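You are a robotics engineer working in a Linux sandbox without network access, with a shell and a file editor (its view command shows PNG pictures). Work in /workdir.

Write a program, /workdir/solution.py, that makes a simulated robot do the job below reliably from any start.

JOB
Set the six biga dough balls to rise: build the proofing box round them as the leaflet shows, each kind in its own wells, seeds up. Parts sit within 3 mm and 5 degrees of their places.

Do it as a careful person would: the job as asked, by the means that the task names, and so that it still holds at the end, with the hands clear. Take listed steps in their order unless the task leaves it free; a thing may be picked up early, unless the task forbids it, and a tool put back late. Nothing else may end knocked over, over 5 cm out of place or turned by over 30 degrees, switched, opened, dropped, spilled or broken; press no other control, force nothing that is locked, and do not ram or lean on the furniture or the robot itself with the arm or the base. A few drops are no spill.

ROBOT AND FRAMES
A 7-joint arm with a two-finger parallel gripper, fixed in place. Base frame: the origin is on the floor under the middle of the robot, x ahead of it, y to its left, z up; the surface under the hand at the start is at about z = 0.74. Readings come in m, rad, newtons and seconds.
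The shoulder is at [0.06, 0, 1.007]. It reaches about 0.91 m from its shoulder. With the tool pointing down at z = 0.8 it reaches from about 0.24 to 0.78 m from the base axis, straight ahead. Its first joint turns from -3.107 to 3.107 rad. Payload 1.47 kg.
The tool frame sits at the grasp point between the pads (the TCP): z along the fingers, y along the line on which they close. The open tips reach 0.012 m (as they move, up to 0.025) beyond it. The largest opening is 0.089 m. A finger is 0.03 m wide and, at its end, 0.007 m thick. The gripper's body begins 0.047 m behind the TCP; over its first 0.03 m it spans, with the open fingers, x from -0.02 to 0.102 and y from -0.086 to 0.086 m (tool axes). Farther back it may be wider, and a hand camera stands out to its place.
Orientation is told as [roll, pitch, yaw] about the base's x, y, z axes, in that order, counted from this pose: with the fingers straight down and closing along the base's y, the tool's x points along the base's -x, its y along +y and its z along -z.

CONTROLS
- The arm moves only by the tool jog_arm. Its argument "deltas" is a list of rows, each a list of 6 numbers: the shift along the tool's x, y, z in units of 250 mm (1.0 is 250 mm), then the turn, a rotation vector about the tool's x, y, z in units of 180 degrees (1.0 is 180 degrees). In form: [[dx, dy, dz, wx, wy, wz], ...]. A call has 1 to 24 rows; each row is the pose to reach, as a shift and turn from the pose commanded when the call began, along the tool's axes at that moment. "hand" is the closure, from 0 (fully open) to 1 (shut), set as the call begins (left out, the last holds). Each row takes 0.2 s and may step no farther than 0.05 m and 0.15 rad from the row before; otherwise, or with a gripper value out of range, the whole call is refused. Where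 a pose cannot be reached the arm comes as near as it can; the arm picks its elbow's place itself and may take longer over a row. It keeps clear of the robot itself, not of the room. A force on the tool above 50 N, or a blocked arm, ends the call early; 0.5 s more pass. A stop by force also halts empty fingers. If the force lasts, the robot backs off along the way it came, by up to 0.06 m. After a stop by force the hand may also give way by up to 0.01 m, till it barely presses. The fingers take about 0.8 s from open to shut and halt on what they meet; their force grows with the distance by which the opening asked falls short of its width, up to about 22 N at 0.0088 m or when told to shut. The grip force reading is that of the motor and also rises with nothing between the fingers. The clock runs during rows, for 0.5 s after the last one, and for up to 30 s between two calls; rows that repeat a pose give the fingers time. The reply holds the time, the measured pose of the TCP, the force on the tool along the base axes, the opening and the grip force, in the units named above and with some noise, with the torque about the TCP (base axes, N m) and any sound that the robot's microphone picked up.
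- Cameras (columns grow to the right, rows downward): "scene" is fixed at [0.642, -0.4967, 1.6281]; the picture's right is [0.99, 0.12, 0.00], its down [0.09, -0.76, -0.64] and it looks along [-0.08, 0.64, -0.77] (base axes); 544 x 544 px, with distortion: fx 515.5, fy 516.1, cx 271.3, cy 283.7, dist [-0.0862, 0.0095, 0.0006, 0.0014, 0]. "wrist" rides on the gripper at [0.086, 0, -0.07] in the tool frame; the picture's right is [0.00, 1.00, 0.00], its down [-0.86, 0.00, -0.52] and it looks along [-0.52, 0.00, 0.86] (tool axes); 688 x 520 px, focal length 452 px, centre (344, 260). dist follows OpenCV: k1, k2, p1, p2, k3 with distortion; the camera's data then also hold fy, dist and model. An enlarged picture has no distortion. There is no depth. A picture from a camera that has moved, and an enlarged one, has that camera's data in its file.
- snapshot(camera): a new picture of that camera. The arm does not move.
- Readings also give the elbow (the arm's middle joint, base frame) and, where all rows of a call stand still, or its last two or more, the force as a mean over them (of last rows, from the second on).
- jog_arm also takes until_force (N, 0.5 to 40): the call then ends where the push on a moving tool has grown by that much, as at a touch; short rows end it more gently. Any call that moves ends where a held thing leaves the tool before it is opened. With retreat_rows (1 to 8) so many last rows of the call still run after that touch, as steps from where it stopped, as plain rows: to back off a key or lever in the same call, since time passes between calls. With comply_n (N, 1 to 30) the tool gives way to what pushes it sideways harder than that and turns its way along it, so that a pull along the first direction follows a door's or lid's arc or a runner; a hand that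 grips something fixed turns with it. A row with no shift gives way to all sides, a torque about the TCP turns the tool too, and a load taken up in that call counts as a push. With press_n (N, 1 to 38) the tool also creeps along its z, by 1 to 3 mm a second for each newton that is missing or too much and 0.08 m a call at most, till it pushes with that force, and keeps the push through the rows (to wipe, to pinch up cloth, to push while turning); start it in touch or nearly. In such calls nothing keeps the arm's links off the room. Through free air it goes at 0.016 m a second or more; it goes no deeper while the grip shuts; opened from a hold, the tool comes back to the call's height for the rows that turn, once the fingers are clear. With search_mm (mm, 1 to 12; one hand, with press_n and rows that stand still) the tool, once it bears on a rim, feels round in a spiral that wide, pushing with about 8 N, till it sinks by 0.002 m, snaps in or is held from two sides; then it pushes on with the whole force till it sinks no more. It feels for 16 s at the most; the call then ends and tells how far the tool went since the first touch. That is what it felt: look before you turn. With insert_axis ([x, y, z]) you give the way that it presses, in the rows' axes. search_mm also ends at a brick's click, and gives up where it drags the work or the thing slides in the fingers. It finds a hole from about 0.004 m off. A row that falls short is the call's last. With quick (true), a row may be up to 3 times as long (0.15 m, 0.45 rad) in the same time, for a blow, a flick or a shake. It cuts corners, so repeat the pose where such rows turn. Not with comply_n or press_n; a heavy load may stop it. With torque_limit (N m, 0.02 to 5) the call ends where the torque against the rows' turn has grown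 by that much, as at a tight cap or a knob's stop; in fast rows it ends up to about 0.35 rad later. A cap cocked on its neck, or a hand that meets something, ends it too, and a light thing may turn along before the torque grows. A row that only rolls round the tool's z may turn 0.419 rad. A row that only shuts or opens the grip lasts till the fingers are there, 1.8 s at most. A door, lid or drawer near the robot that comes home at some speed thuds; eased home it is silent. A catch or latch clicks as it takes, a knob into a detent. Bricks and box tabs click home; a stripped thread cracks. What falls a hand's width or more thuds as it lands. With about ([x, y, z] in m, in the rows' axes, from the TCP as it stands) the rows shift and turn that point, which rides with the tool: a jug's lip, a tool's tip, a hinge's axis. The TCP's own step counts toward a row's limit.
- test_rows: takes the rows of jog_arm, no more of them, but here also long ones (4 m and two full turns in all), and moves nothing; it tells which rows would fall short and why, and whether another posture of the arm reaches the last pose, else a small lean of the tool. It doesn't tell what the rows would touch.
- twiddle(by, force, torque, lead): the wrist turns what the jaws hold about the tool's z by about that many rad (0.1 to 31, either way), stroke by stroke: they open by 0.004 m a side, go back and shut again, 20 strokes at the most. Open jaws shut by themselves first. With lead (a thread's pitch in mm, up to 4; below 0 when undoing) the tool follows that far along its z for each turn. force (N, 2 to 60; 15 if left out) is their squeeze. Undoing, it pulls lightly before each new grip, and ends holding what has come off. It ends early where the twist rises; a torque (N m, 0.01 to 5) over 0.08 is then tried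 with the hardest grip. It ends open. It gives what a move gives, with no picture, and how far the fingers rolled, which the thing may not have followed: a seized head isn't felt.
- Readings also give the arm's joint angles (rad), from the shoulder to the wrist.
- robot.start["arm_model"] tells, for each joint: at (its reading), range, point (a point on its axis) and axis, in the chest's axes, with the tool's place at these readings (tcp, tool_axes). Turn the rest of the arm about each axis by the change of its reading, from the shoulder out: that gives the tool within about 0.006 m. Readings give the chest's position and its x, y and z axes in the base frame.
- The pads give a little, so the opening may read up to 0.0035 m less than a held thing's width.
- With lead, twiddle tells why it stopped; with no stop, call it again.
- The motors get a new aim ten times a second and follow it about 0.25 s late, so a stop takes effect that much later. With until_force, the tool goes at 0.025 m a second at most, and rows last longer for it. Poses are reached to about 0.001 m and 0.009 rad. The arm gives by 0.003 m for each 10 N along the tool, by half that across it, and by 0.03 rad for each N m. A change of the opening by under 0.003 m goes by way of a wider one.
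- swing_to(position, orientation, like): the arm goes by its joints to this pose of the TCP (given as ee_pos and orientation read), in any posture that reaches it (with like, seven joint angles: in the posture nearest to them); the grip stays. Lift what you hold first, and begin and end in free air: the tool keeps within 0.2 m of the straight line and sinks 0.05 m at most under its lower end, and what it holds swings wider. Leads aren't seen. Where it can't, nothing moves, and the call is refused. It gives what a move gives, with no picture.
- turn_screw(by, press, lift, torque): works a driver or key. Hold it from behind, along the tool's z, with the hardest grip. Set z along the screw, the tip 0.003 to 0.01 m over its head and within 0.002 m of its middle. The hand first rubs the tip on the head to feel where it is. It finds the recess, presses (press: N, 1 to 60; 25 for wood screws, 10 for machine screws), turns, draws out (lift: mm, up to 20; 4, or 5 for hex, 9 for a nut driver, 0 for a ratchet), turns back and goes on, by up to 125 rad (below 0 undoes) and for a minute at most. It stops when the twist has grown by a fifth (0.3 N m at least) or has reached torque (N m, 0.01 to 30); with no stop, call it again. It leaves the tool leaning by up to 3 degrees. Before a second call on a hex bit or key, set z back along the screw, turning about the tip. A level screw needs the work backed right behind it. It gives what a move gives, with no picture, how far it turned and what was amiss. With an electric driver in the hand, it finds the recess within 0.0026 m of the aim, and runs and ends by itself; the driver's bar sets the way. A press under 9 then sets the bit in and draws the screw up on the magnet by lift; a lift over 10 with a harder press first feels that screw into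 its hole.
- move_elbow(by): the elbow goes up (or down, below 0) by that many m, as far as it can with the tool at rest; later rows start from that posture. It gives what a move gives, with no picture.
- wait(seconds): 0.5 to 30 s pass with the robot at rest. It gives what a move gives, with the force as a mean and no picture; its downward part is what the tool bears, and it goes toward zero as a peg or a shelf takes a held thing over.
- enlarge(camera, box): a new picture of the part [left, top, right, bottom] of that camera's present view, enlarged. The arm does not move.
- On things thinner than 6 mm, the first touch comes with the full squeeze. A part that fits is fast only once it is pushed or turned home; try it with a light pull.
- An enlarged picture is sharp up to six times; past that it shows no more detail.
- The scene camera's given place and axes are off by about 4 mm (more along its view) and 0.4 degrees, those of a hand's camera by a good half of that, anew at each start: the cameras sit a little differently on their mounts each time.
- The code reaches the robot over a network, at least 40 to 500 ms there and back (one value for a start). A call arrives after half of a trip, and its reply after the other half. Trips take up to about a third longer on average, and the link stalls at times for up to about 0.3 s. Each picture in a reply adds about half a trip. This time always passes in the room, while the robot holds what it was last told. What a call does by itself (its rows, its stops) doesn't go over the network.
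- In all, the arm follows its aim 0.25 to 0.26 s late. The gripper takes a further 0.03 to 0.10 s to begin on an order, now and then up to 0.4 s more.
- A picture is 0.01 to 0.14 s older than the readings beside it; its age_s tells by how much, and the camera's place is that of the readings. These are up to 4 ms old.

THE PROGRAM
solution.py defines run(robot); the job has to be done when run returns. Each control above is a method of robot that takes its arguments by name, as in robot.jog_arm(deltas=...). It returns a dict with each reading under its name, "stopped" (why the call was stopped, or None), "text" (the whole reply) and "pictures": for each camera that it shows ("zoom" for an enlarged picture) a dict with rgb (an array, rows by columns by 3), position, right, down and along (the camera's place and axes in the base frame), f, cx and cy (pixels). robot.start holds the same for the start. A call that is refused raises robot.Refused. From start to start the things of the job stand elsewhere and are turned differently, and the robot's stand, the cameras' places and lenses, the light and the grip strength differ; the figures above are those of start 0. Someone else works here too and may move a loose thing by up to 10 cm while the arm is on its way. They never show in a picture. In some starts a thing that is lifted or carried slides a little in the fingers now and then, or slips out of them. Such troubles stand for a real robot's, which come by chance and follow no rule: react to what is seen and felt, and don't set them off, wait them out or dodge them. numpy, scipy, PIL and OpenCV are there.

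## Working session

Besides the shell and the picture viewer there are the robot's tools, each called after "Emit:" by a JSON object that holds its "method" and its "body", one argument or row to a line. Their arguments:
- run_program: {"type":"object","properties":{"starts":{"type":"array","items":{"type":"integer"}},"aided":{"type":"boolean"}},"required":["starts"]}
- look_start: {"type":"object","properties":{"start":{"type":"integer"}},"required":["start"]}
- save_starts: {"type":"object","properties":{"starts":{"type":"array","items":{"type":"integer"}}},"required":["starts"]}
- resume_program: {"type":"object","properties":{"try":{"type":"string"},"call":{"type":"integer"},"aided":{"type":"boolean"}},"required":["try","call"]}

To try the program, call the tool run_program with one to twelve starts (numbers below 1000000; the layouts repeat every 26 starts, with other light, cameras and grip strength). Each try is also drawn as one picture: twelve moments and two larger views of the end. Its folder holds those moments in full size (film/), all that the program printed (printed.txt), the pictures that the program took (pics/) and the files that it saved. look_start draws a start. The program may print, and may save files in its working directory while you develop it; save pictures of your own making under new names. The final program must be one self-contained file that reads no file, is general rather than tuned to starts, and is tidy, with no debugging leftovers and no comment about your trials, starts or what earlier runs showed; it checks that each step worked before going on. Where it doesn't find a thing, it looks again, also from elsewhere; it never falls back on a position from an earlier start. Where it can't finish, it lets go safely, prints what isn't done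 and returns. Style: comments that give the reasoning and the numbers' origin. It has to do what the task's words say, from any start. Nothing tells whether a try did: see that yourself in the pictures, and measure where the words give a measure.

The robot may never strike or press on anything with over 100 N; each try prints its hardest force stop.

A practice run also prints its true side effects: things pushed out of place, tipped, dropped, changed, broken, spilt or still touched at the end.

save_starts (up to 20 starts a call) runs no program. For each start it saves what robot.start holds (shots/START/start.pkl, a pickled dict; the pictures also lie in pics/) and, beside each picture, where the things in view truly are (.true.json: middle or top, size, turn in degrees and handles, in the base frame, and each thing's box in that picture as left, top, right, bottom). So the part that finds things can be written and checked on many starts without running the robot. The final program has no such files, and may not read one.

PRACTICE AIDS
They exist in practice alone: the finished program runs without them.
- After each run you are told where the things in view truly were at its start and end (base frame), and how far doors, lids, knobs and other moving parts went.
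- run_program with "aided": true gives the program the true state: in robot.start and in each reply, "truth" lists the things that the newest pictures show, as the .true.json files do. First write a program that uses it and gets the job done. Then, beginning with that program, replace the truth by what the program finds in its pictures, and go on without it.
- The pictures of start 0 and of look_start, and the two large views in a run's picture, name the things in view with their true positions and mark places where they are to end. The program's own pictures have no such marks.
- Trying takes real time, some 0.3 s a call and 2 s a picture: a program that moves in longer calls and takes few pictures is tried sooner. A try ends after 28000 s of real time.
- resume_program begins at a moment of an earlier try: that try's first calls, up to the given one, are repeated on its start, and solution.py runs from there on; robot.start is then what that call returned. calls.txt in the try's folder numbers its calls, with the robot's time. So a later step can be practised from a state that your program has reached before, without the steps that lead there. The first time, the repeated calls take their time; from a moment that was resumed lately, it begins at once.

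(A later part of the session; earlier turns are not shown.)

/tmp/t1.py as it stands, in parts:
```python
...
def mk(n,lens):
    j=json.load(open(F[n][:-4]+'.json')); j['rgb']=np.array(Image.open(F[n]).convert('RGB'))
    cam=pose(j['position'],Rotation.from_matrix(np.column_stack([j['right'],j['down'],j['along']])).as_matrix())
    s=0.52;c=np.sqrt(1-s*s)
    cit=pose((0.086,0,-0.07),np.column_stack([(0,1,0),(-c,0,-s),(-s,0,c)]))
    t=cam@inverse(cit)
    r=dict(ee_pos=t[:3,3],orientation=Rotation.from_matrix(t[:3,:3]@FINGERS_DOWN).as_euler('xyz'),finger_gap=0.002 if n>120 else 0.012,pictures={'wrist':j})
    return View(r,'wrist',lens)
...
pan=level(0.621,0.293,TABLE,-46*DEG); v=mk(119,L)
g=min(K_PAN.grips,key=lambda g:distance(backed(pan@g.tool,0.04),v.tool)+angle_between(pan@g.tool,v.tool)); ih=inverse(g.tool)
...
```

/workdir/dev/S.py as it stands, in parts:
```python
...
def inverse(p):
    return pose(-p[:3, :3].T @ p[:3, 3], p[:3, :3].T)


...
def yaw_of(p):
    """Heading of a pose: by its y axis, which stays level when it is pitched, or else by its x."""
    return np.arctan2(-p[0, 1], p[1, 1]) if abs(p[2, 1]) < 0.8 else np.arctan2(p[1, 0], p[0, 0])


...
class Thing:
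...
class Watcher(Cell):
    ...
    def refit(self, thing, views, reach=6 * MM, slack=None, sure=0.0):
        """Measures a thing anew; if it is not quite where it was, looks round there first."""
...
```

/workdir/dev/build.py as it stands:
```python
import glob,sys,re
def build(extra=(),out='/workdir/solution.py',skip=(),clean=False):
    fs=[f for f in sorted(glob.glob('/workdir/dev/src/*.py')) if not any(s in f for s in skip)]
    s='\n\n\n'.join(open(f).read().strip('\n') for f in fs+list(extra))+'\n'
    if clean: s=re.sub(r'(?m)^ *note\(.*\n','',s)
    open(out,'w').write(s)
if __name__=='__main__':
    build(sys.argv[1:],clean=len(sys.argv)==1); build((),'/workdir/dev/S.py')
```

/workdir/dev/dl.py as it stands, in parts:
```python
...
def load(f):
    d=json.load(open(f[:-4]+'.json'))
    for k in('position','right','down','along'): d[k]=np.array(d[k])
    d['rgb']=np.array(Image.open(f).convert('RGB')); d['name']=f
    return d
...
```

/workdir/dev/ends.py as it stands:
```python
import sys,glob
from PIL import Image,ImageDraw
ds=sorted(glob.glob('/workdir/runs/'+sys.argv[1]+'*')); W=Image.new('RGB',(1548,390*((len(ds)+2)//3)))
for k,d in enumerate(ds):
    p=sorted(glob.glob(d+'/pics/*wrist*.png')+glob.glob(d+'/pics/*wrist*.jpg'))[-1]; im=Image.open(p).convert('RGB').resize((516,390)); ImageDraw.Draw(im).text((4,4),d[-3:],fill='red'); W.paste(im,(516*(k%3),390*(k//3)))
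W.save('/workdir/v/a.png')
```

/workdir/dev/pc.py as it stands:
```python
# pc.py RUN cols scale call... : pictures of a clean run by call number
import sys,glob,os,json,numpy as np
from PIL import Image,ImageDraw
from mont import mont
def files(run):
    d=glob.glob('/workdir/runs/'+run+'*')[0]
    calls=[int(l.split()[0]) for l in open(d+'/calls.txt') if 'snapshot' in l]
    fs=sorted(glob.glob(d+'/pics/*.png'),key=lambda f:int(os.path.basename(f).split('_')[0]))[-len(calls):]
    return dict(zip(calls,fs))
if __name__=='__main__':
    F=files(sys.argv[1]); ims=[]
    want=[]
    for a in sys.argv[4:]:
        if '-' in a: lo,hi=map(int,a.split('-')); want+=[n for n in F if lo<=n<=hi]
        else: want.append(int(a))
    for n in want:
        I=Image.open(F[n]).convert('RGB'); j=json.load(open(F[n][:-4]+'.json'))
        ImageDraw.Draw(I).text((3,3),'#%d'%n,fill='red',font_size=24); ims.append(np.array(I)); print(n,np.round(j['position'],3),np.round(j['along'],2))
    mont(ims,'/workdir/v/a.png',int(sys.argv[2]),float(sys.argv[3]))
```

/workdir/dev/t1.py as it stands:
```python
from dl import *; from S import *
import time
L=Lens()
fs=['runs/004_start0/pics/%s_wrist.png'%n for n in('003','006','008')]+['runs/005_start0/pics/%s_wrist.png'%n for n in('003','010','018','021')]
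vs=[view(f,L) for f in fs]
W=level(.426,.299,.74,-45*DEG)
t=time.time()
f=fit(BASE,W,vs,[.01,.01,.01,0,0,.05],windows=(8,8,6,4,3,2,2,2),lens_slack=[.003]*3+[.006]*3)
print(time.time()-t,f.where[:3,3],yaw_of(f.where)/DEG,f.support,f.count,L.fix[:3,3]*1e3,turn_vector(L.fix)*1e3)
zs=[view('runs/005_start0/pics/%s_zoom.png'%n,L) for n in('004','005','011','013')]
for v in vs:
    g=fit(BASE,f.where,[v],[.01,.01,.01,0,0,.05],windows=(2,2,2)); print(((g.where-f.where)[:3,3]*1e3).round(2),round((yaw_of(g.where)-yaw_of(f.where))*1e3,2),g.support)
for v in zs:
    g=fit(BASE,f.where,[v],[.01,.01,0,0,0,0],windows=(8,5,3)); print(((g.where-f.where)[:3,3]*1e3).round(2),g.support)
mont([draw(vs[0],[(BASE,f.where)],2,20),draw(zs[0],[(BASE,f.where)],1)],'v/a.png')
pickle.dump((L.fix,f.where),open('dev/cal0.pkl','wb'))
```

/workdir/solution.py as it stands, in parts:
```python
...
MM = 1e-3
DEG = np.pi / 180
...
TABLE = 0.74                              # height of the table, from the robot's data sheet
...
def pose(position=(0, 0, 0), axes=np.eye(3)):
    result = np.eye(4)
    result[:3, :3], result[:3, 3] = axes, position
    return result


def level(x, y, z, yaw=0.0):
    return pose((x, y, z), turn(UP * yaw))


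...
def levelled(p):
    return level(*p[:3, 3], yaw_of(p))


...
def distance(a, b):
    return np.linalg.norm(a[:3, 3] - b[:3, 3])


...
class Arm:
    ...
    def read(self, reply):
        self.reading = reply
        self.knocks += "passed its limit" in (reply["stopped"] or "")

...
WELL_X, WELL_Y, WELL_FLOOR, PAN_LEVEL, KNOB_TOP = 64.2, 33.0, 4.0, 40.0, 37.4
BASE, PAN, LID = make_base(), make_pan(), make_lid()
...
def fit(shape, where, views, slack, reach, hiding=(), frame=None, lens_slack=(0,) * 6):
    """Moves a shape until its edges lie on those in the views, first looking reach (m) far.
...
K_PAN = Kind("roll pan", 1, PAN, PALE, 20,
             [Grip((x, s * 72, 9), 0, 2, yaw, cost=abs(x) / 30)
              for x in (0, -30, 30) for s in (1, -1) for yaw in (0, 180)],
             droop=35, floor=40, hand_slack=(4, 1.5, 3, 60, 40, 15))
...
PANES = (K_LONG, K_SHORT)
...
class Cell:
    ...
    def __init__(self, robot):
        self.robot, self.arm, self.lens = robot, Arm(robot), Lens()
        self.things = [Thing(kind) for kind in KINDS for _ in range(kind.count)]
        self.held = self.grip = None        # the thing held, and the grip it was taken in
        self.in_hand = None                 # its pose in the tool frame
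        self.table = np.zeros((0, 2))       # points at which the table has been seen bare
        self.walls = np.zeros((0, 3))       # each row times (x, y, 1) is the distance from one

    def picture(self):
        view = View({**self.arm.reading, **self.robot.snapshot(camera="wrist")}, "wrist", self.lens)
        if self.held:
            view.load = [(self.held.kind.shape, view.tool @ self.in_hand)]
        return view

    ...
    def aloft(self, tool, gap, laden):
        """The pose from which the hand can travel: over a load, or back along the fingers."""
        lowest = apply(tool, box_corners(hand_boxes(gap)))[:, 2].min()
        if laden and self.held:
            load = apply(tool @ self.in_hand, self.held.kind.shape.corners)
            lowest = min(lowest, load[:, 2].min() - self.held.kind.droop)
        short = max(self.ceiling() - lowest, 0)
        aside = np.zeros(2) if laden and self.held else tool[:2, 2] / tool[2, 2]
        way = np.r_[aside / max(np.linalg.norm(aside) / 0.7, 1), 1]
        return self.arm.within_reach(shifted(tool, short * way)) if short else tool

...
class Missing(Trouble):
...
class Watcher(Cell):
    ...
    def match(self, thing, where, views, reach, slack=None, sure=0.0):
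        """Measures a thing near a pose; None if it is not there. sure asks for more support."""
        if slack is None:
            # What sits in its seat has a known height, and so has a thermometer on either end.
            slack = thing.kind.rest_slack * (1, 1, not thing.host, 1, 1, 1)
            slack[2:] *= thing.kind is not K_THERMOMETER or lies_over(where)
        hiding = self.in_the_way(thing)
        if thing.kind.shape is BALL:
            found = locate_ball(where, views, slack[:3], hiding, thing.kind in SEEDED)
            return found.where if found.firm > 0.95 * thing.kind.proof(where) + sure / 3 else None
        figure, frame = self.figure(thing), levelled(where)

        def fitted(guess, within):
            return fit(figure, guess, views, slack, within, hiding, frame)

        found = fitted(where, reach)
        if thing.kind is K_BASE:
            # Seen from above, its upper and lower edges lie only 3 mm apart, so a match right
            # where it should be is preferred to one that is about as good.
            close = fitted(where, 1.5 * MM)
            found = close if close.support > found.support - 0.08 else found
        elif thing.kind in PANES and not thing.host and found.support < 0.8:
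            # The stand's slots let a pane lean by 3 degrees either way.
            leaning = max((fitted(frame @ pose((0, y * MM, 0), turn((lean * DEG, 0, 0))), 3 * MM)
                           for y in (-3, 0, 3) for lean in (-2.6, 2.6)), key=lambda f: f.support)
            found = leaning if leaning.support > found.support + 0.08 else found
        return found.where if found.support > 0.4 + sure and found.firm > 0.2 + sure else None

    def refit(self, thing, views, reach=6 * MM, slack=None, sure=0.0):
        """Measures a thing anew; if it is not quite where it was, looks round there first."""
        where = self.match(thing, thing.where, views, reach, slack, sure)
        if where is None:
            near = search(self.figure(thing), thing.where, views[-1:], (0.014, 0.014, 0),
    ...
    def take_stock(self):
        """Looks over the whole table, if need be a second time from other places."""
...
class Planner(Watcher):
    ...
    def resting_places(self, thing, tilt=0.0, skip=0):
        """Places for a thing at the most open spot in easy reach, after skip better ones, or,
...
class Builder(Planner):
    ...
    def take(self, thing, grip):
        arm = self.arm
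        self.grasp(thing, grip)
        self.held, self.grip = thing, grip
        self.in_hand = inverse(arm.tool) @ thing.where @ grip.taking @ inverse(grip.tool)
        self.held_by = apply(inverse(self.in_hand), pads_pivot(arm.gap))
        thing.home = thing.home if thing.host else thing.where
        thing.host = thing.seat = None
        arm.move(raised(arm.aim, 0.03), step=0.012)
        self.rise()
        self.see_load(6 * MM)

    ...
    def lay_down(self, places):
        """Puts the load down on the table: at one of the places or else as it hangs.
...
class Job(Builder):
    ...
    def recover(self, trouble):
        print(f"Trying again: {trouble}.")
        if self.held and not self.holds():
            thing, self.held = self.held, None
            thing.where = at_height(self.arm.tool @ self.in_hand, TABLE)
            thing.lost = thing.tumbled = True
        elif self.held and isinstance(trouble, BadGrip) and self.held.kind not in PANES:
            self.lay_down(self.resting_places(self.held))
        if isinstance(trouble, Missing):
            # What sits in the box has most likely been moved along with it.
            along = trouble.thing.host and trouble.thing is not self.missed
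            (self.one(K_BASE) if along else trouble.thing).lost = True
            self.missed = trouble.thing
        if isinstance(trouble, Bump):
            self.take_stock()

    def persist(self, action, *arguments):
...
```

View /workdir/v/a.png

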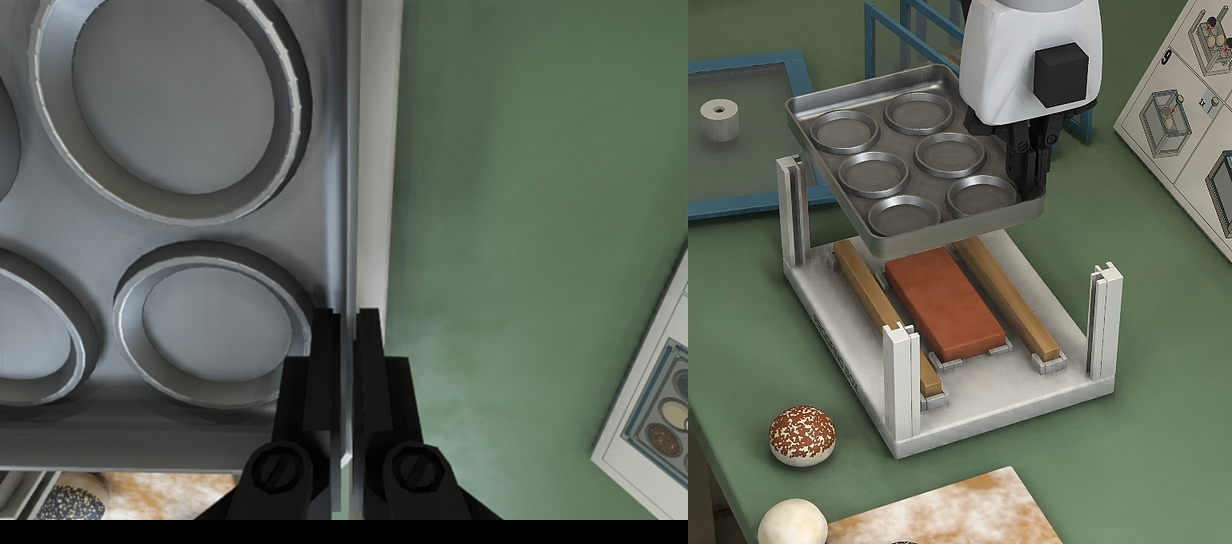

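```bash
cd /workdir; cat > /tmp/e1.py <<'E'
import glob
def sub(a,b):
    fs=[f for f in glob.glob('/workdir/dev/src/*') if not f.endswith('__') and a in open(f).read()]
    assert len(fs)==1,(a,fs)
    s=open(fs[0]).read(); assert s.count(a)==1,a
    open(fs[0],'w').write(s.replace(a,b))
sub('''            found = leaning if leaning.support > found.support + 0.08 else found
''','''            found = leaning if leaning.support > found.support + 0.08 else found
        elif thing.kind is K_PAN and not thing.host:
            # Its wells repeat, so a pan that was moved by one well still matches in part.
            if any(fitted(found.where @ pose((x, 0, 0)), 3 * MM).support > found.support + 0.08
                   for x in (-WELL_X * MM, WELL_X * MM)):
                return None
''')
sub('''        self.in_hand = None                 # its pose in the tool frame
''','''        self.in_hand = None                 # its pose in the tool frame
        self.droop = 0.0                    # how much lower than that its end may hang
''')
sub("load[:, 2].min() - self.held.kind.droop)","load[:, 2].min() - self.droop)")
sub("        self.held, self.grip = thing, grip\n","        self.held, self.grip, self.droop = thing, grip, thing.kind.droop\n")
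sub('''        elif self.held and isinstance(trouble, BadGrip) and self.held.kind not in PANES:
            self.lay_down(self.resting_places(self.held))
''','''        # A pane could not be taken up from the table, so it stays in the hand.
        regrip = self.held and isinstance(trouble, (BadGrip, Bump)) and self.held.kind not in PANES
        if isinstance(trouble, Bump):
            if regrip:                      # the touch may have swung its end right down
                self.droop = max(self.droop, self.held.kind.shape.radius)
            self.take_stock()
        if regrip:
            self.lay_down(self.resting_places(self.held))
''')
sub('''            self.missed = trouble.thing
        if isinstance(trouble, Bump):
            self.take_stock()
''','''            self.missed = trouble.thing
''')
E
python3 /tmp/e1.py && python3 dev/build.py; awk 'length>100' solution.py; grep -n "droop" solution.py; sed -i '/^base=level/,$d' /tmp/t1.py; cat >> /tmp/t1.py <<'E'
def test(n,pan):
    v=mk(n,L); sl=K_PAN.rest_slack
    f=fit(PAN,pan,[v],sl,6*MM,(),levelled(pan))
    print('  ',n,round(f.support,2),[round(float(fit(PAN,f.where@pose((x*MM,0,0)),[v],sl,3*MM,(),levelled(pan)).support),2) for x in(-WELL_X,WELL_X)])
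for run,(x,y,a) in {'047_start335':(0.621,0.293,-46),'047_start355':(0.682,0.199,-138),'047_start333':(0.595,-0.217,-92),'047_start334':(0.546,-0.303,-89),'047_start336':(0.645,0.202,-46),'047_start337':(0.579,0.305,138)}.items():
    F=files(run); pan=level(x,y,TABLE,a*DEG); print(run)
    for n in F:
        j=json.load(open(F[n][:-4]+'.json')); p=np.array(j['position'])
        if 105<n<175 and p[2]<0.985 and np.hypot(p[0]-x,p[1]-y)<0.15: test(n,pan)
E
timeout 60 python3 /tmp/t1.py
```

```text
1033:    droop   how far its end may sink on the way, should it swing in the fingers
1039:                 doubt=0.7, droop=0, levels=(0,), floor=None, rest_slack=(8, 8, 1, 2, 2, 80),
1043:        self.face, self.entry, self.doubt, self.droop = np.array([face, entry, doubt, droop]) * MM
1121:K_RAIL = Kind("wooden rail", 2, RAIL, WOODEN, 14, rail_grips(), entry=10, droop=15, floor=24)
1125:             droop=35, floor=40, hand_slack=(4, 1.5, 3, 60, 40, 15))
1383:        self.droop = 0.0                    # how much lower than that its end may hang
1427:            lowest = min(lowest, load[:, 2].min() - self.droop)
1927:        self.held, self.grip, self.droop = thing, grip, thing.kind.droop
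2380:                self.droop = max(self.droop, self.held.kind.shape.radius)
047_start335
   117 0.96 [0.82, 0.64]
   119 0.15 [0.21, 0.12]
047_start355
   159 0.94 [0.59, 0.86]
   161 0.74 [0.57, 0.76]
047_start333
   108 0.93 [0.62, 0.82]
   110 0.9 [0.62, 0.78]
   132 0 [0.0, 0.0]
047_start334
   108 0.95 [0.84, 0.63]
   110 0.95 [0.85, 0.68]
   136 0.0 [0.0, 0.0]
   174 0 [0.0, 0.0]
047_start336
   106 0.92 [0.81, 0.65]
   127 0 [0.0, 0.0]
   144 0.0 [0.0, 0.0]
047_start337
   121 0 [0.0, 0.03]
   132 0 [0.0, 0.06]
   158 0.94 [0.64, 0.84]
   160 0.91 [0.63, 0.81]
```

```bash
cd /workdir; sed -i '/^def test/,$d' /tmp/t1.py; cat >> /tmp/t1.py <<'E'
w=Watcher.__new__(Watcher); t=Thing(K_PAN); w.things=[t]; w.held=None; t.lost=False
for run,(x,y,a),ns in (('047_start335',(0.621,0.293,-46),(117,119)),('047_start355',(0.682,0.199,-138),(159,161))):
    F=files(run); pan=level(x,y,TABLE,a*DEG); t.where=pan; vs=[mk(n,L) for n in ns]
    w.refit(t,vs[:1]); print(np.round((inverse(pan)@t.where)[:3,3]*1000,1))
    f=fit(PAN,t.where,vs,K_PAN.rest_slack,3*MM,(),levelled(pan)); print('both',f.support,f.firm,np.round((inverse(pan)@f.where)[:3,3]*1000,1))
    print('last',[ (dx,round(float(g.support),2),round(float(g.firm),2),np.round((inverse(pan)@g.where)[:2,3]*1000,1).tolist(),round(float(yaw_of(inverse(pan)@g.where))/DEG,1)) for dx in (-75,-65,-55,-10,0,10,55,65,75) for g in [fit(PAN,pan@pose((dx*MM,0,0)),vs[1:],K_PAN.rest_slack,6*MM,(),levelled(pan))]])
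    try: w.refit(t,vs,3*MM); print('refit',np.round((inverse(pan)@t.where)[:3,3]*1000,1))
    except Missing: print('missing')
E
timeout 60 python3 /tmp/t1.py
```

```text
[1.1 0.1 0.4]
both 0.4846153846153846 0.06363636363636363 [1.1 0.1 0.4]
last [(-75, 0.24, 0.22, [-77.5, -1.6], 0.5), (-65, 0.19, 0.07, [-62.0, 2.3], 0.6), (-55, 0.24, 0.17, [-54.2, 2.9], 1.7), (-10, 0.18, 0.13, [-8.9, 2.6], 0.3), (0, 0.15, 0.07, [0.7, 2.9], 0.4), (10, 0.16, 0.14, [9.4, 3.2], 0.6), (55, 0.12, 0.12, [58.2, 2.8], 0.2), (65, 0.12, 0.11, [65.3, 3.1], 0.6), (75, 0.13, 0.12, [75.2, 2.9], 0.2)]
missing
[ 0.9  2.1 -3.6]
both 0.909702209414025 0.8326693227091634 [ 0.7  2.3 -3.8]
last [(-75, 0.14, 0.11, [-72.7, -0.7], 1.9), (-65, 0.54, 0.51, [-63.3, 3.0], -0.7), (-55, 0.3, 0.29, [-59.6, 0.5], 1.0), (-10, 0.18, 0.1, [-9.5, 2.1], -0.4), (0, 0.74, 0.58, [0.8, 2.3], -0.7), (10, 0.37, 0.32, [6.5, 2.0], -0.4), (55, 0.21, 0.1, [55.4, 1.6], -0.7), (65, 0.75, 0.55, [65.0, 1.5], -0.6), (75, 0.29, 0.19, [73.1, 1.4], -0.7)]
refit [ 0.7  2.3 -3.8]
```

```bash
cd /workdir; sed -i '/^sub(/,$d' /tmp/e1.py; cat >> /tmp/e1.py <<'E'
sub("3 * MM).support > found.support + 0.08\n                   for x in","3 * MM).support > found.support + 0.04\n                   for x in")
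sub('''        views.append(self.picture())
        # A pane matches fairly well anywhere along its length, so more is asked of it.
        self.refit(thing, views, 3 * MM, sure=0.3 * (thing.kind in PANES))
''','''        views.append(self.picture())
        first_seen = thing.where
        # A pane matches fairly well anywhere along its length, so more is asked of it.
        self.refit(thing, views, 3 * MM, sure=0.3 * (thing.kind in PANES))
        if thing.kind is K_PAN and distance(first_seen, thing.where) > 3 * MM:
            raise Missing(thing)            # it was moved, and from so near all wells look alike
''')
E
python3 /tmp/e1.py && python3 dev/build.py; awk 'length>100' solution.py; python3 -c "import solution"; cp solution.py dev/clean_v5.py; diff dev/clean_v4.py solution.py
```

```text
1382a1383
>         self.droop = 0.0                    # how much lower than that its end may hang
1426c1427
<             lowest = min(lowest, load[:, 2].min() - self.held.kind.droop)
---
>             lowest = min(lowest, load[:, 2].min() - self.droop)
1588a1590,1594
>         elif thing.kind is K_PAN and not thing.host:
>             # Its wells repeat, so a pan that was moved by one well still matches in part.
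>             if any(fitted(found.where @ pose((x, 0, 0)), 3 * MM).support > found.support + 0.04
>                    for x in (-WELL_X * MM, WELL_X * MM)):
>                 return None
1910a1917
>         first_seen = thing.where
1912a1920,1921
>         if thing.kind is K_PAN and distance(first_seen, thing.where) > 3 * MM:
>             raise Missing(thing)            # it was moved, and from so near all wells look alike
1921c1930
<         self.held, self.grip = thing, grip
---
>         self.held, self.grip, self.droop = thing, grip, thing.kind.droop
2370c2379,2385
<         elif self.held and isinstance(trouble, BadGrip) and self.held.kind not in PANES:
---
>         # A pane could not be taken up from the table, so it stays in the hand.
>         regrip = self.held and isinstance(trouble, (BadGrip, Bump)) and self.held.kind not in PANES
>         if isinstance(trouble, Bump):
>             if regrip:                      # the touch may have swung its end right down
>                 self.droop = max(self.droop, self.held.kind.shape.radius)
>             self.take_stock()
>         if regrip:
2377,2378d2391
<         if isinstance(trouble, Bump):
<             self.take_stock()
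```

Emit:
{"method": "run_program", "body": {
  "starts": [338,339,340,341,342,343]
}}

```text
start 338: the program ran to its end; ended at 1234 s after 604 calls; force stops 0; side effects: none; picture: runs/049_start338/film.png
truly, at the start (base frame, m): proofing box base middle [0.426, 0.299, 0.799], turned -45.0 degrees; terracotta warming tile middle [0.277, 0.217, 0.748], turned 157.0 degrees; roll pan middle [0.682, 0.154, 0.752], turned -42.0 degrees; wooden rail middle [0.472, 0.438, 0.75], turned 139.0 degrees; wooden rail middle [0.58, 0.394, 0.75], turned -44.0 degrees; floured dough ball middle [0.426, 0.054, 0.77], turned -169.0 degrees; floured dough ball middle [0.636, -0.137, 0.758], turned 97.0 degrees; poppy seed dough ball middle [0.824, 0.194, 0.758], turned 147.0 degrees; poppy seed dough ball middle [0.535, 0.11, 0.77], turned -45.0 degrees; flax seed dough ball middle [0.561, -0.038, 0.77], turned -15.0 degrees; flax seed dough ball middle [0.725, 0.286, 0.758], turned 23.0 degrees; short side pane middle [0.245, 0.573, 0.797], turned -50.0 degrees; short side pane middle [0.276, 0.599, 0.797], turned -50.0 degrees; long side pane middle [0.307, 0.624, 0.797], turned -50.0 degrees; long side pane middle [0.338, 0.65, 0.797], turned -50.0 degrees; proofing box lid middle [0.164, 0.449, 0.759], turned -44.0 degrees
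truly, at the end (base frame, m): proofing box base middle [0.426, 0.299, 0.799], turned -45.0 degrees; roll pan middle [0.426, 0.3, 0.792], turned -45.0 degrees; wooden rail middle [0.39, 0.264, 0.77], turned -45.0 degrees; floured dough ball middle [0.404, 0.275, 0.802], turned -30.0 degrees; floured dough ball middle [0.45, 0.322, 0.802], turned 112.0 degrees; poppy seed dough ball middle [0.495, 0.276, 0.802], turned 147.0 degrees; poppy seed dough ball middle [0.359, 0.322, 0.802], turned -75.0 degrees; flax seed dough ball middle [0.405, 0.368, 0.802], turned -120.0 degrees; flax seed dough ball middle [0.448, 0.232, 0.802], turned -67.0 degrees; short side pane middle [0.508, 0.217, 0.809], turned 45.0 degrees; short side pane middle [0.345, 0.381, 0.809], turned -135.0 degrees; long side pane middle [0.366, 0.239, 0.809], turned -45.0 degrees; long side pane middle [0.487, 0.36, 0.809], turned -45.0 degrees; proofing box lid middle [0.425, 0.3, 0.868], turned 135.0 degrees; dial thermometer middle [0.424, 0.3, 0.865], turned -155.0 degrees; leaflet middle [0.72, 0.504, 0.873], turned -45.0 degrees
Trying again: the wooden rail is not where it was.
Trying again: a move ended early (stopped in row 5: the held thing left the tool; the commanded pose is now the measured one).
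Trying again: the floured dough ball lies 3.2 mm off.
The proofing box is built round the six dough balls.

start 339: the program ran to its end; ended at 1118 s after 610 calls; force stops 0; side effects: none; picture: runs/049_start339/film.png
truly, at the start (base frame, m): proofing box base middle [0.474, -0.043, 0.799], turned -91.0 degrees; terracotta warming tile middle [0.324, 0.026, 0.748], turned -92.0 degrees; roll pan middle [0.645, -0.338, 0.752], turned -174.0 degrees; wooden rail middle [0.598, -0.04, 0.75], turned -90.0 degrees; wooden rail middle [0.647, -0.065, 0.75], turned -102.0 degrees; floured dough ball middle [0.298, -0.199, 0.764], turned -179.0 degrees; floured dough ball middle [0.469, -0.519, 0.758], turned 63.0 degrees; poppy seed dough ball middle [0.35, -0.381, 0.77], turned 108.0 degrees; poppy seed dough ball middle [0.369, -0.522, 0.758], turned 32.0 degrees; flax seed dough ball middle [0.433, -0.378, 0.77], turned -47.0 degrees; flax seed dough ball middle [0.291, -0.49, 0.758], turned -76.0 degrees; short side pane middle [0.529, 0.248, 0.797], turned -97.0 degrees; short side pane middle [0.569, 0.244, 0.797], turned -97.0 degrees; long side pane middle [0.608, 0.239, 0.797], turned -97.0 degrees; long side pane middle [0.648, 0.234, 0.797], turned -97.0 degrees; proofing box lid middle [0.39, 0.344, 0.759], turned 91.0 degrees
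truly, at the end (base frame, m): proofing box base middle [0.474, -0.043, 0.799], turned -91.0 degrees; roll pan middle [0.474, -0.044, 0.792], turned -90.0 degrees; floured dough ball middle [0.507, -0.043, 0.802], turned 76.0 degrees; floured dough ball middle [0.442, -0.045, 0.802], turned 17.0 degrees; poppy seed dough ball middle [0.506, -0.109, 0.802], turned -118.0 degrees; poppy seed dough ball middle [0.441, 0.02, 0.802], turned -13.0 degrees; flax seed dough ball middle [0.506, 0.02, 0.802], turned -3.0 degrees; flax seed dough ball middle [0.441, -0.107, 0.802], turned -32.0 degrees; short side pane middle [0.476, 0.071, 0.809], turned -1.0 degrees; short side pane middle [0.473, -0.158, 0.809], turned -1.0 degrees; long side pane middle [0.56, -0.045, 0.809], turned -91.0 degrees; long side pane middle [0.389, -0.042, 0.809], turned -91.0 degrees; proofing box lid middle [0.474, -0.042, 0.868], turned -91.0 degrees; dial thermometer middle [0.475, -0.041, 0.865], turned -124.0 degrees; leaflet middle [0.8, -0.017, 0.873], turned -93.0 degrees; slotted pane stand middle [0.588, 0.241, 0.755], turned -97.0 degrees
Trying again: the floured dough ball lies 2.7 mm off.
Trying again: the dial thermometer had to be laid down first.
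The proofing box is built round the six dough balls.

start 340: the program ran to its end; ended at 1074 s after 561 calls; force stops 0; side effects: none; picture: runs/049_start340/film.png
truly, at the start (base frame, m): proofing box base middle [0.463, 0.11, 0.799], turned -90.0 degrees; terracotta warming tile middle [0.315, 0.09, 0.748], turned -97.0 degrees; roll pan middle [0.566, -0.147, 0.752], turned -80.0 degrees; wooden rail middle [0.591, 0.198, 0.75], turned 92.0 degrees; wooden rail middle [0.652, 0.161, 0.75], turned -79.0 degrees; floured dough ball middle [0.419, -0.136, 0.77], turned -12.0 degrees; floured dough ball middle [0.608, -0.389, 0.758], turned -81.0 degrees; poppy seed dough ball middle [0.302, -0.189, 0.77], turned 85.0 degrees; poppy seed dough ball middle [0.409, -0.068, 0.77], turned -93.0 degrees; flax seed dough ball middle [0.451, -0.329, 0.758], turned -130.0 degrees; flax seed dough ball middle [0.423, -0.228, 0.77], turned -155.0 degrees; short side pane middle [0.513, 0.417, 0.797], turned -88.0 degrees; short side pane middle [0.553, 0.418, 0.797], turned -88.0 degrees; long side pane middle [0.593, 0.42, 0.797], turned -88.0 degrees; long side pane middle [0.633, 0.421, 0.797], turned -88.0 degrees; proofing box lid middle [0.377, 0.403, 0.759], turned -89.0 degrees
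truly, at the end (base frame, m): proofing box base middle [0.463, 0.11, 0.799], turned -90.0 degrees; roll pan middle [0.464, 0.11, 0.792], turned 90.0 degrees; wooden rail middle [0.413, 0.11, 0.77], turned 90.0 degrees; floured dough ball middle [0.497, 0.11, 0.802], turned 92.0 degrees; floured dough ball middle [0.433, 0.109, 0.802], turned 84.0 degrees; poppy seed dough ball middle [0.432, 0.175, 0.802], turned 39.0 degrees; poppy seed dough ball middle [0.497, 0.046, 0.802], turned -33.0 degrees; flax seed dough ball middle [0.43, 0.045, 0.802], turned -40.0 degrees; flax seed dough ball middle [0.497, 0.175, 0.802], turned 70.0 degrees; short side pane middle [0.463, 0.226, 0.809], turned -180.0 degrees; short side pane middle [0.464, -0.005, 0.809], turned -180.0 degrees; long side pane middle [0.549, 0.11, 0.809], turned 90.0 degrees; long side pane middle [0.379, 0.11, 0.809], turned 90.0 degrees; proofing box lid middle [0.464, 0.109, 0.868], turned 90.0 degrees; dial thermometer middle [0.463, 0.11, 0.865], turned -73.0 degrees; leaflet middle [0.801, 0.175, 0.873], turned -87.0 degrees
The proofing box is built round the six dough balls.

start 341: the program ran to its end; ended at 1238 s after 661 calls; force stops 0; side effects: none; picture: runs/049_start341/film.png
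truly, at the start (base frame, m): proofing box base middle [0.461, 0.029, 0.799], turned -90.0 degrees; terracotta warming tile middle [0.296, 0.01, 0.748], turned -88.0 degrees; roll pan middle [0.547, -0.226, 0.752], turned 86.0 degrees; wooden rail middle [0.6, 0.018, 0.75], turned 96.0 degrees; wooden rail middle [0.68, 0.088, 0.75], turned -80.0 degrees; floured dough ball middle [0.314, -0.108, 0.758], turned 89.0 degrees; floured dough ball middle [0.617, -0.457, 0.758], turned -153.0 degrees; poppy seed dough ball middle [0.269, -0.276, 0.763], turned -83.0 degrees; poppy seed dough ball middle [0.373, -0.445, 0.758], turned -90.0 degrees; flax seed dough ball middle [0.274, -0.398, 0.764], turned 131.0 degrees; flax seed dough ball middle [0.384, -0.369, 0.77], turned 14.0 degrees; short side pane middle [0.54, 0.294, 0.797], turned -64.0 degrees; short side pane middle [0.576, 0.311, 0.797], turned -64.0 degrees; long side pane middle [0.611, 0.329, 0.797], turned -64.0 degrees; long side pane middle [0.647, 0.347, 0.797], turned -64.0 degrees; proofing box lid middle [0.376, 0.355, 0.759], turned -93.0 degrees
truly, at the end (base frame, m): proofing box base middle [0.461, 0.029, 0.799], turned -90.0 degrees; roll pan middle [0.461, 0.03, 0.792], turned -89.0 degrees; floured dough ball middle [0.43, 0.029, 0.802], turned 90.0 degrees; floured dough ball middle [0.493, 0.03, 0.802], turned -123.0 degrees; poppy seed dough ball middle [0.428, 0.092, 0.802], turned -123.0 degrees; poppy seed dough ball middle [0.495, -0.034, 0.802], turned -15.0 degrees; flax seed dough ball middle [0.495, 0.095, 0.802], turned -1.0 degrees; flax seed dough ball middle [0.429, -0.034, 0.802], turned -120.0 degrees; short side pane middle [0.463, -0.086, 0.809], turned 0.0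 degrees; short side pane middle [0.461, 0.144, 0.809], turned 0.0 degrees; long side pane middle [0.376, 0.028, 0.809], turned -90.0 degrees; long side pane middle [0.546, 0.03, 0.809], turned -90.0 degrees; proofing box lid middle [0.462, 0.029, 0.868], turned -90.0 degrees; dial thermometer middle [0.463, 0.029, 0.865], turned -154.0 degrees; leaflet middle [0.829, 0.013, 0.873], turned -90.0 degrees
Trying again: the dial thermometer had to be laid down first.
Trying again: the dial thermometer does not go in.
Trying again: the dial thermometer does not go in.
The proofing box is built round the six dough balls.

start 342: the program ran to its end; ended at 1405 s after 704 calls; force stops 0; side effects: none; picture: runs/049_start342/film.png
truly, at the start (base frame, m): proofing box base middle [0.468, 0.332, 0.799], turned -50.0 degrees; terracotta warming tile middle [0.282, 0.287, 0.748], turned 128.0 degrees; roll pan middle [0.708, 0.204, 0.752], turned -41.0 degrees; wooden rail middle [0.593, 0.409, 0.75], turned -46.0 degrees; wooden rail middle [0.588, 0.483, 0.75], turned -48.0 degrees; floured dough ball middle [0.355, 0.182, 0.758], turned 119.0 degrees; floured dough ball middle [0.428, 0.141, 0.758], turned -161.0 degrees; poppy seed dough ball middle [0.749, -0.081, 0.758], turned 175.0 degrees; poppy seed dough ball middle [0.661, 0.056, 0.77], turned -48.0 degrees; flax seed dough ball middle [0.562, 0.042, 0.77], turned 163.0 degrees; flax seed dough ball middle [0.753, 0.34, 0.758], turned 28.0 degrees; short side pane middle [0.269, 0.635, 0.797], turned -62.0 degrees; short side pane middle [0.305, 0.654, 0.797], turned -62.0 degrees; long side pane middle [0.34, 0.672, 0.797], turned -62.0 degrees; long side pane middle [0.375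, 0.691, 0.797], turned -62.0 degrees; proofing box lid middle [0.176, 0.505, 0.759], turned -40.0 degrees
truly, at the end (base frame, m): proofing box base middle [0.468, 0.332, 0.799], turned -50.0 degrees; roll pan middle [0.468, 0.332, 0.792], turned -50.0 degrees; wooden rail middle [0.429, 0.301, 0.77], turned 130.0 degrees; floured dough ball middle [0.445, 0.311, 0.802], turned 144.0 degrees; floured dough ball middle [0.494, 0.353, 0.802], turned 172.0 degrees; poppy seed dough ball middle [0.534, 0.305, 0.802], turned 155.0 degrees; poppy seed dough ball middle [0.402, 0.361, 0.802], turned -83.0 degrees; flax seed dough ball middle [0.453, 0.404, 0.802], turned 39.0 degrees; flax seed dough ball middle [0.484, 0.263, 0.802], turned -67.0 degrees; short side pane middle [0.541, 0.244, 0.809], turned 40.0 degrees; short side pane middle [0.394, 0.421, 0.809], turned 40.0 degrees; long side pane middle [0.403, 0.279, 0.809], turned -50.0 degrees; long side pane middle [0.533, 0.386, 0.809], turned -50.0 degrees; proofing box lid middle [0.468, 0.332, 0.868], turned 130.0 degrees; dial thermometer middle [0.467, 0.333, 0.865], turned -155.0 degrees; leaflet middle [0.699, 0.6, 0.873], turned -46.0 degrees
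Trying again: the hand touched something on its way.
Trying again: the floured dough ball lies 3.0 mm off.
Trying again: the dial thermometer had to be laid down first.
Trying again: the dial thermometer does not go in.
The proofing box is built round the six dough balls.

start 343: the program ran to its end; ended at 1361 s after 710 calls; force stops 0; side effects: none; picture: runs/049_start343/film.png
truly, at the start (base frame, m): proofing box base middle [0.435, 0.26, 0.799], turned -40.0 degrees; terracotta warming tile middle [0.383, 0.087, 0.748], turned 135.0 degrees; roll pan middle [0.73, 0.164, 0.752], turned -49.0 degrees; wooden rail middle [0.523, 0.378, 0.75], turned 125.0 degrees; wooden rail middle [0.573, 0.409, 0.75], turned -45.0 degrees; floured dough ball middle [0.749, -0.149, 0.758], turned -40.0 degrees; floured dough ball middle [0.732, -0.062, 0.77], turned -70.0 degrees; poppy seed dough ball middle [0.585, -0.068, 0.77], turned -42.0 degrees; poppy seed dough ball middle [0.511, -0.011, 0.77], turned 3.0 degrees; flax seed dough ball middle [0.658, -0.197, 0.758], turned -18.0 degrees; flax seed dough ball middle [0.638, -0.009, 0.77], turned -42.0 degrees; short side pane middle [0.308, 0.497, 0.797], turned -41.0 degrees; short side pane middle [0.334, 0.527, 0.797], turned -41.0 degrees; long side pane middle [0.36, 0.557, 0.797], turned -41.0 degrees; long side pane middle [0.387, 0.588, 0.797], turned -41.0 degrees; proofing box lid middle [0.186, 0.41, 0.759], turned -43.0 degrees
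truly, at the end (base frame, m): proofing box base middle [0.442, 0.255, 0.799], turned -40.0 degrees; roll pan middle [0.441, 0.255, 0.792], turned -40.0 degrees; wooden rail middle [0.41, 0.217, 0.77], turned 140.0 degrees; floured dough ball middle [0.462, 0.279, 0.802], turned -4.0 degrees; floured dough ball middle [0.421, 0.228, 0.802], turned -34.0 degrees; poppy seed dough ball middle [0.513, 0.24, 0.802], turned 129.0 degrees; poppy seed dough ball middle [0.373, 0.271, 0.802], turned 173.0 degrees; flax seed dough ball middle [0.414, 0.32, 0.802], turned -12.0 degrees; flax seed dough ball middle [0.469, 0.19, 0.802], turned -141.0 degrees; short side pane middle [0.53, 0.18, 0.809], turned 50.0 degrees; short side pane middle [0.354, 0.33, 0.809], turned -130.0 degrees; long side pane middle [0.386, 0.19, 0.809], turned -40.0 degrees; long side pane middle [0.497, 0.32, 0.809], turned -40.0 degrees; proofing box lid middle [0.443, 0.254, 0.868], turned -40.0 degrees; dial thermometer middle [0.444, 0.254, 0.865], turned 39.0 degrees; leaflet middle [0.707, 0.482, 0.873], turned -50.0 degrees
Trying again: there is no way to take the dial thermometer.
Trying again: the dial thermometer had to be laid down first.
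Trying again: the dial thermometer does not go in.
Trying again: the proofing box lid is not where it was.
Trying again: the dial thermometer lies 3.0 mm off.
The proofing box is built round the six dough balls.
```

```bash
cd /workdir; cat dev/ms.py; python3 dev/ms.py <<'E'
355 399 337 -47 399 337 376 314 423 359 467 313 332 361 379 406 419 266 477 253 320 421 337 279 461 395 398 337 399 336
333 519 67 -88 519 68 486 66 551 69 555 5 483 132 549 133 488 3 523 -48 516 182 433 65 604 69 518 66 519 65
334 474 -27 -89 474 -26 441 -27 508 -25 507 -89 439 38 505 38 443 -90 477 -141 472 88 389 -28 560 -25 474 -27 475 -28
336 409 323 -43 409 324 432 347 387 301 341 344 478 303 433 255 385 391 493 244 325 402 351 261 468 384 410 322 410 322
337 349 424 -46 350 424 327 401 373 446 281 448 418 401 371 356 329 492 429 341 270 507 289 365 411 483 350 424 349 424
338 426 299 -45 426 300 404 275 450 322 495 276 359 322 405 368 448 232 508 217 345 381 366 239 487 360 425 300 424 300
339 474 -43 -91 474 -44 507 -43 442 -45 506 -109 441 20 506 20 441 -107 476 71 473 -158 560 -45 389 -42 474 -42 475 -41
340 463 110 -90 464 110 497 110 433 109 432 175 497 46 430 45 497 175 463 226 464 -5 549 110 379 110 464 109 463 110
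341 461 29 -90 461 30 430 29 493 30 428 92 495 -34 495 95 429 -34 463 -86 461 144 376 28 546 30 462 29 463 29
342 468 332 -50 468 332 445 311 494 353 534 305 402 361 453 404 484 263 541 244 394 421 403 279 533 386 468 332 467 333
343 442 255 -40 441 255 462 279 421 228 513 240 373 271 414 320 469 190 530 180 354 330 386 190 497 320 443 254 444 254
E
python3 dev/ends.py 049; cmp solution.py dev/clean_v5.py
```

```text
# measure end offsets; each line: start | base x y yaw | pan x y | 6 balls (fl fl po po fx fx) | 2 short 2 long | lid | thermometer   (mm)
import sys,numpy as np
for l in sys.stdin:
    a=[float(x) for x in l.split()]; s=int(a[0]); b=np.array(a[1:3]); y=np.radians(a[3]); P=(np.array(a[4:]).reshape(-1,2)-b)@np.array([[np.cos(y),-np.sin(y)],[np.sin(y),np.cos(y)]])
    G=[(0,0)]+[(0,33)]*2+[(64.2,33)]*2+[(-64.2,33)]*2+[(115.5,0)]*2+[(0,85.5)]*2+[(0,0)]*2
    print(s,' '.join('%s %.1f'%(n,min(np.hypot(*(p-np.array(g)*k)) for k in(1,-1))) for n,p,g in zip('pan fl fl po po fx fx sh sh lo lo lid th'.split(),P,G)))
355 pan 0.0 fl 1.2 fl 0.5 po 0.5 po 1.0 fx 0.6 fx 1.6 sh 0.9 sh 0.5 lo 0.6 lo 0.6 lid 1.0 th 1.0
333 pan 1.0 fl 0.2 fl 1.3 po 1.3 po 2.1 fx 1.0 fx 1.3 sh 0.4 sh 1.1 lo 1.1 lo 1.1 lid 1.4 th 2.0
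334 pan 1.0 fl 0.6 fl 1.7 po 2.0 po 1.6 fx 0.9 fx 2.0 sh 1.8 sh 0.5 lo 0.7 lo 0.7 lid 0.0 th 1.4
336 pan 1.0 fl 0.5 fl 2.2 po 2.0 po 0.6 fx 0.5 fx 0.5 sh 0.5 sh 0.5 lo 0.6 lo 1.7 lid 1.4 th 1.4
337 pan 1.0 fl 1.7 fl 1.0 po 0.8 po 0.7 fx 1.6 fx 1.4 sh 0.2 sh 1.2 lo 1.6 lo 0.6 lid 1.0 th 0.0
338 pan 1.0 fl 1.5 fl 0.7 po 1.0 po 2.0 fx 1.1 fx 1.7 sh 0.5 sh 0.7 lo 0.6 lo 0.8 lid 1.4 th 2.2
339 pan 1.0 fl 0.6 fl 2.8 po 1.2 po 2.1 fx 2.2 fx 1.2 sh 1.5 sh 1.1 lo 0.7 lo 0.7 lid 1.0 th 2.2
340 pan 1.0 fl 1.0 fl 3.2 po 2.2 po 1.0 fx 0.8 fx 1.3 sh 0.5 sh 1.1 lo 0.5 lo 1.5 lid 1.4 th 0.0
341 pan 1.0 fl 2.0 fl 1.4 po 1.2 po 1.6 fx 2.1 fx 1.6 sh 2.1 sh 0.5 lo 1.1 lo 1.1 lid 1.0 th 2.0
342 pan 0.0 fl 2.3 fl 0.8 po 1.1 po 1.2 fx 1.9 fx 1.4 sh 1.3 sh 0.6 lo 2.0 lo 1.1 lid 0.0 th 1.4
343 pan 1.0 fl 1.8 fl 1.7 po 1.2 po 1.4 fx 1.5 fx 1.8 sh 0.9 sh 0.9 lo 1.2 lo 0.5 lid 1.4 th 2.2
```

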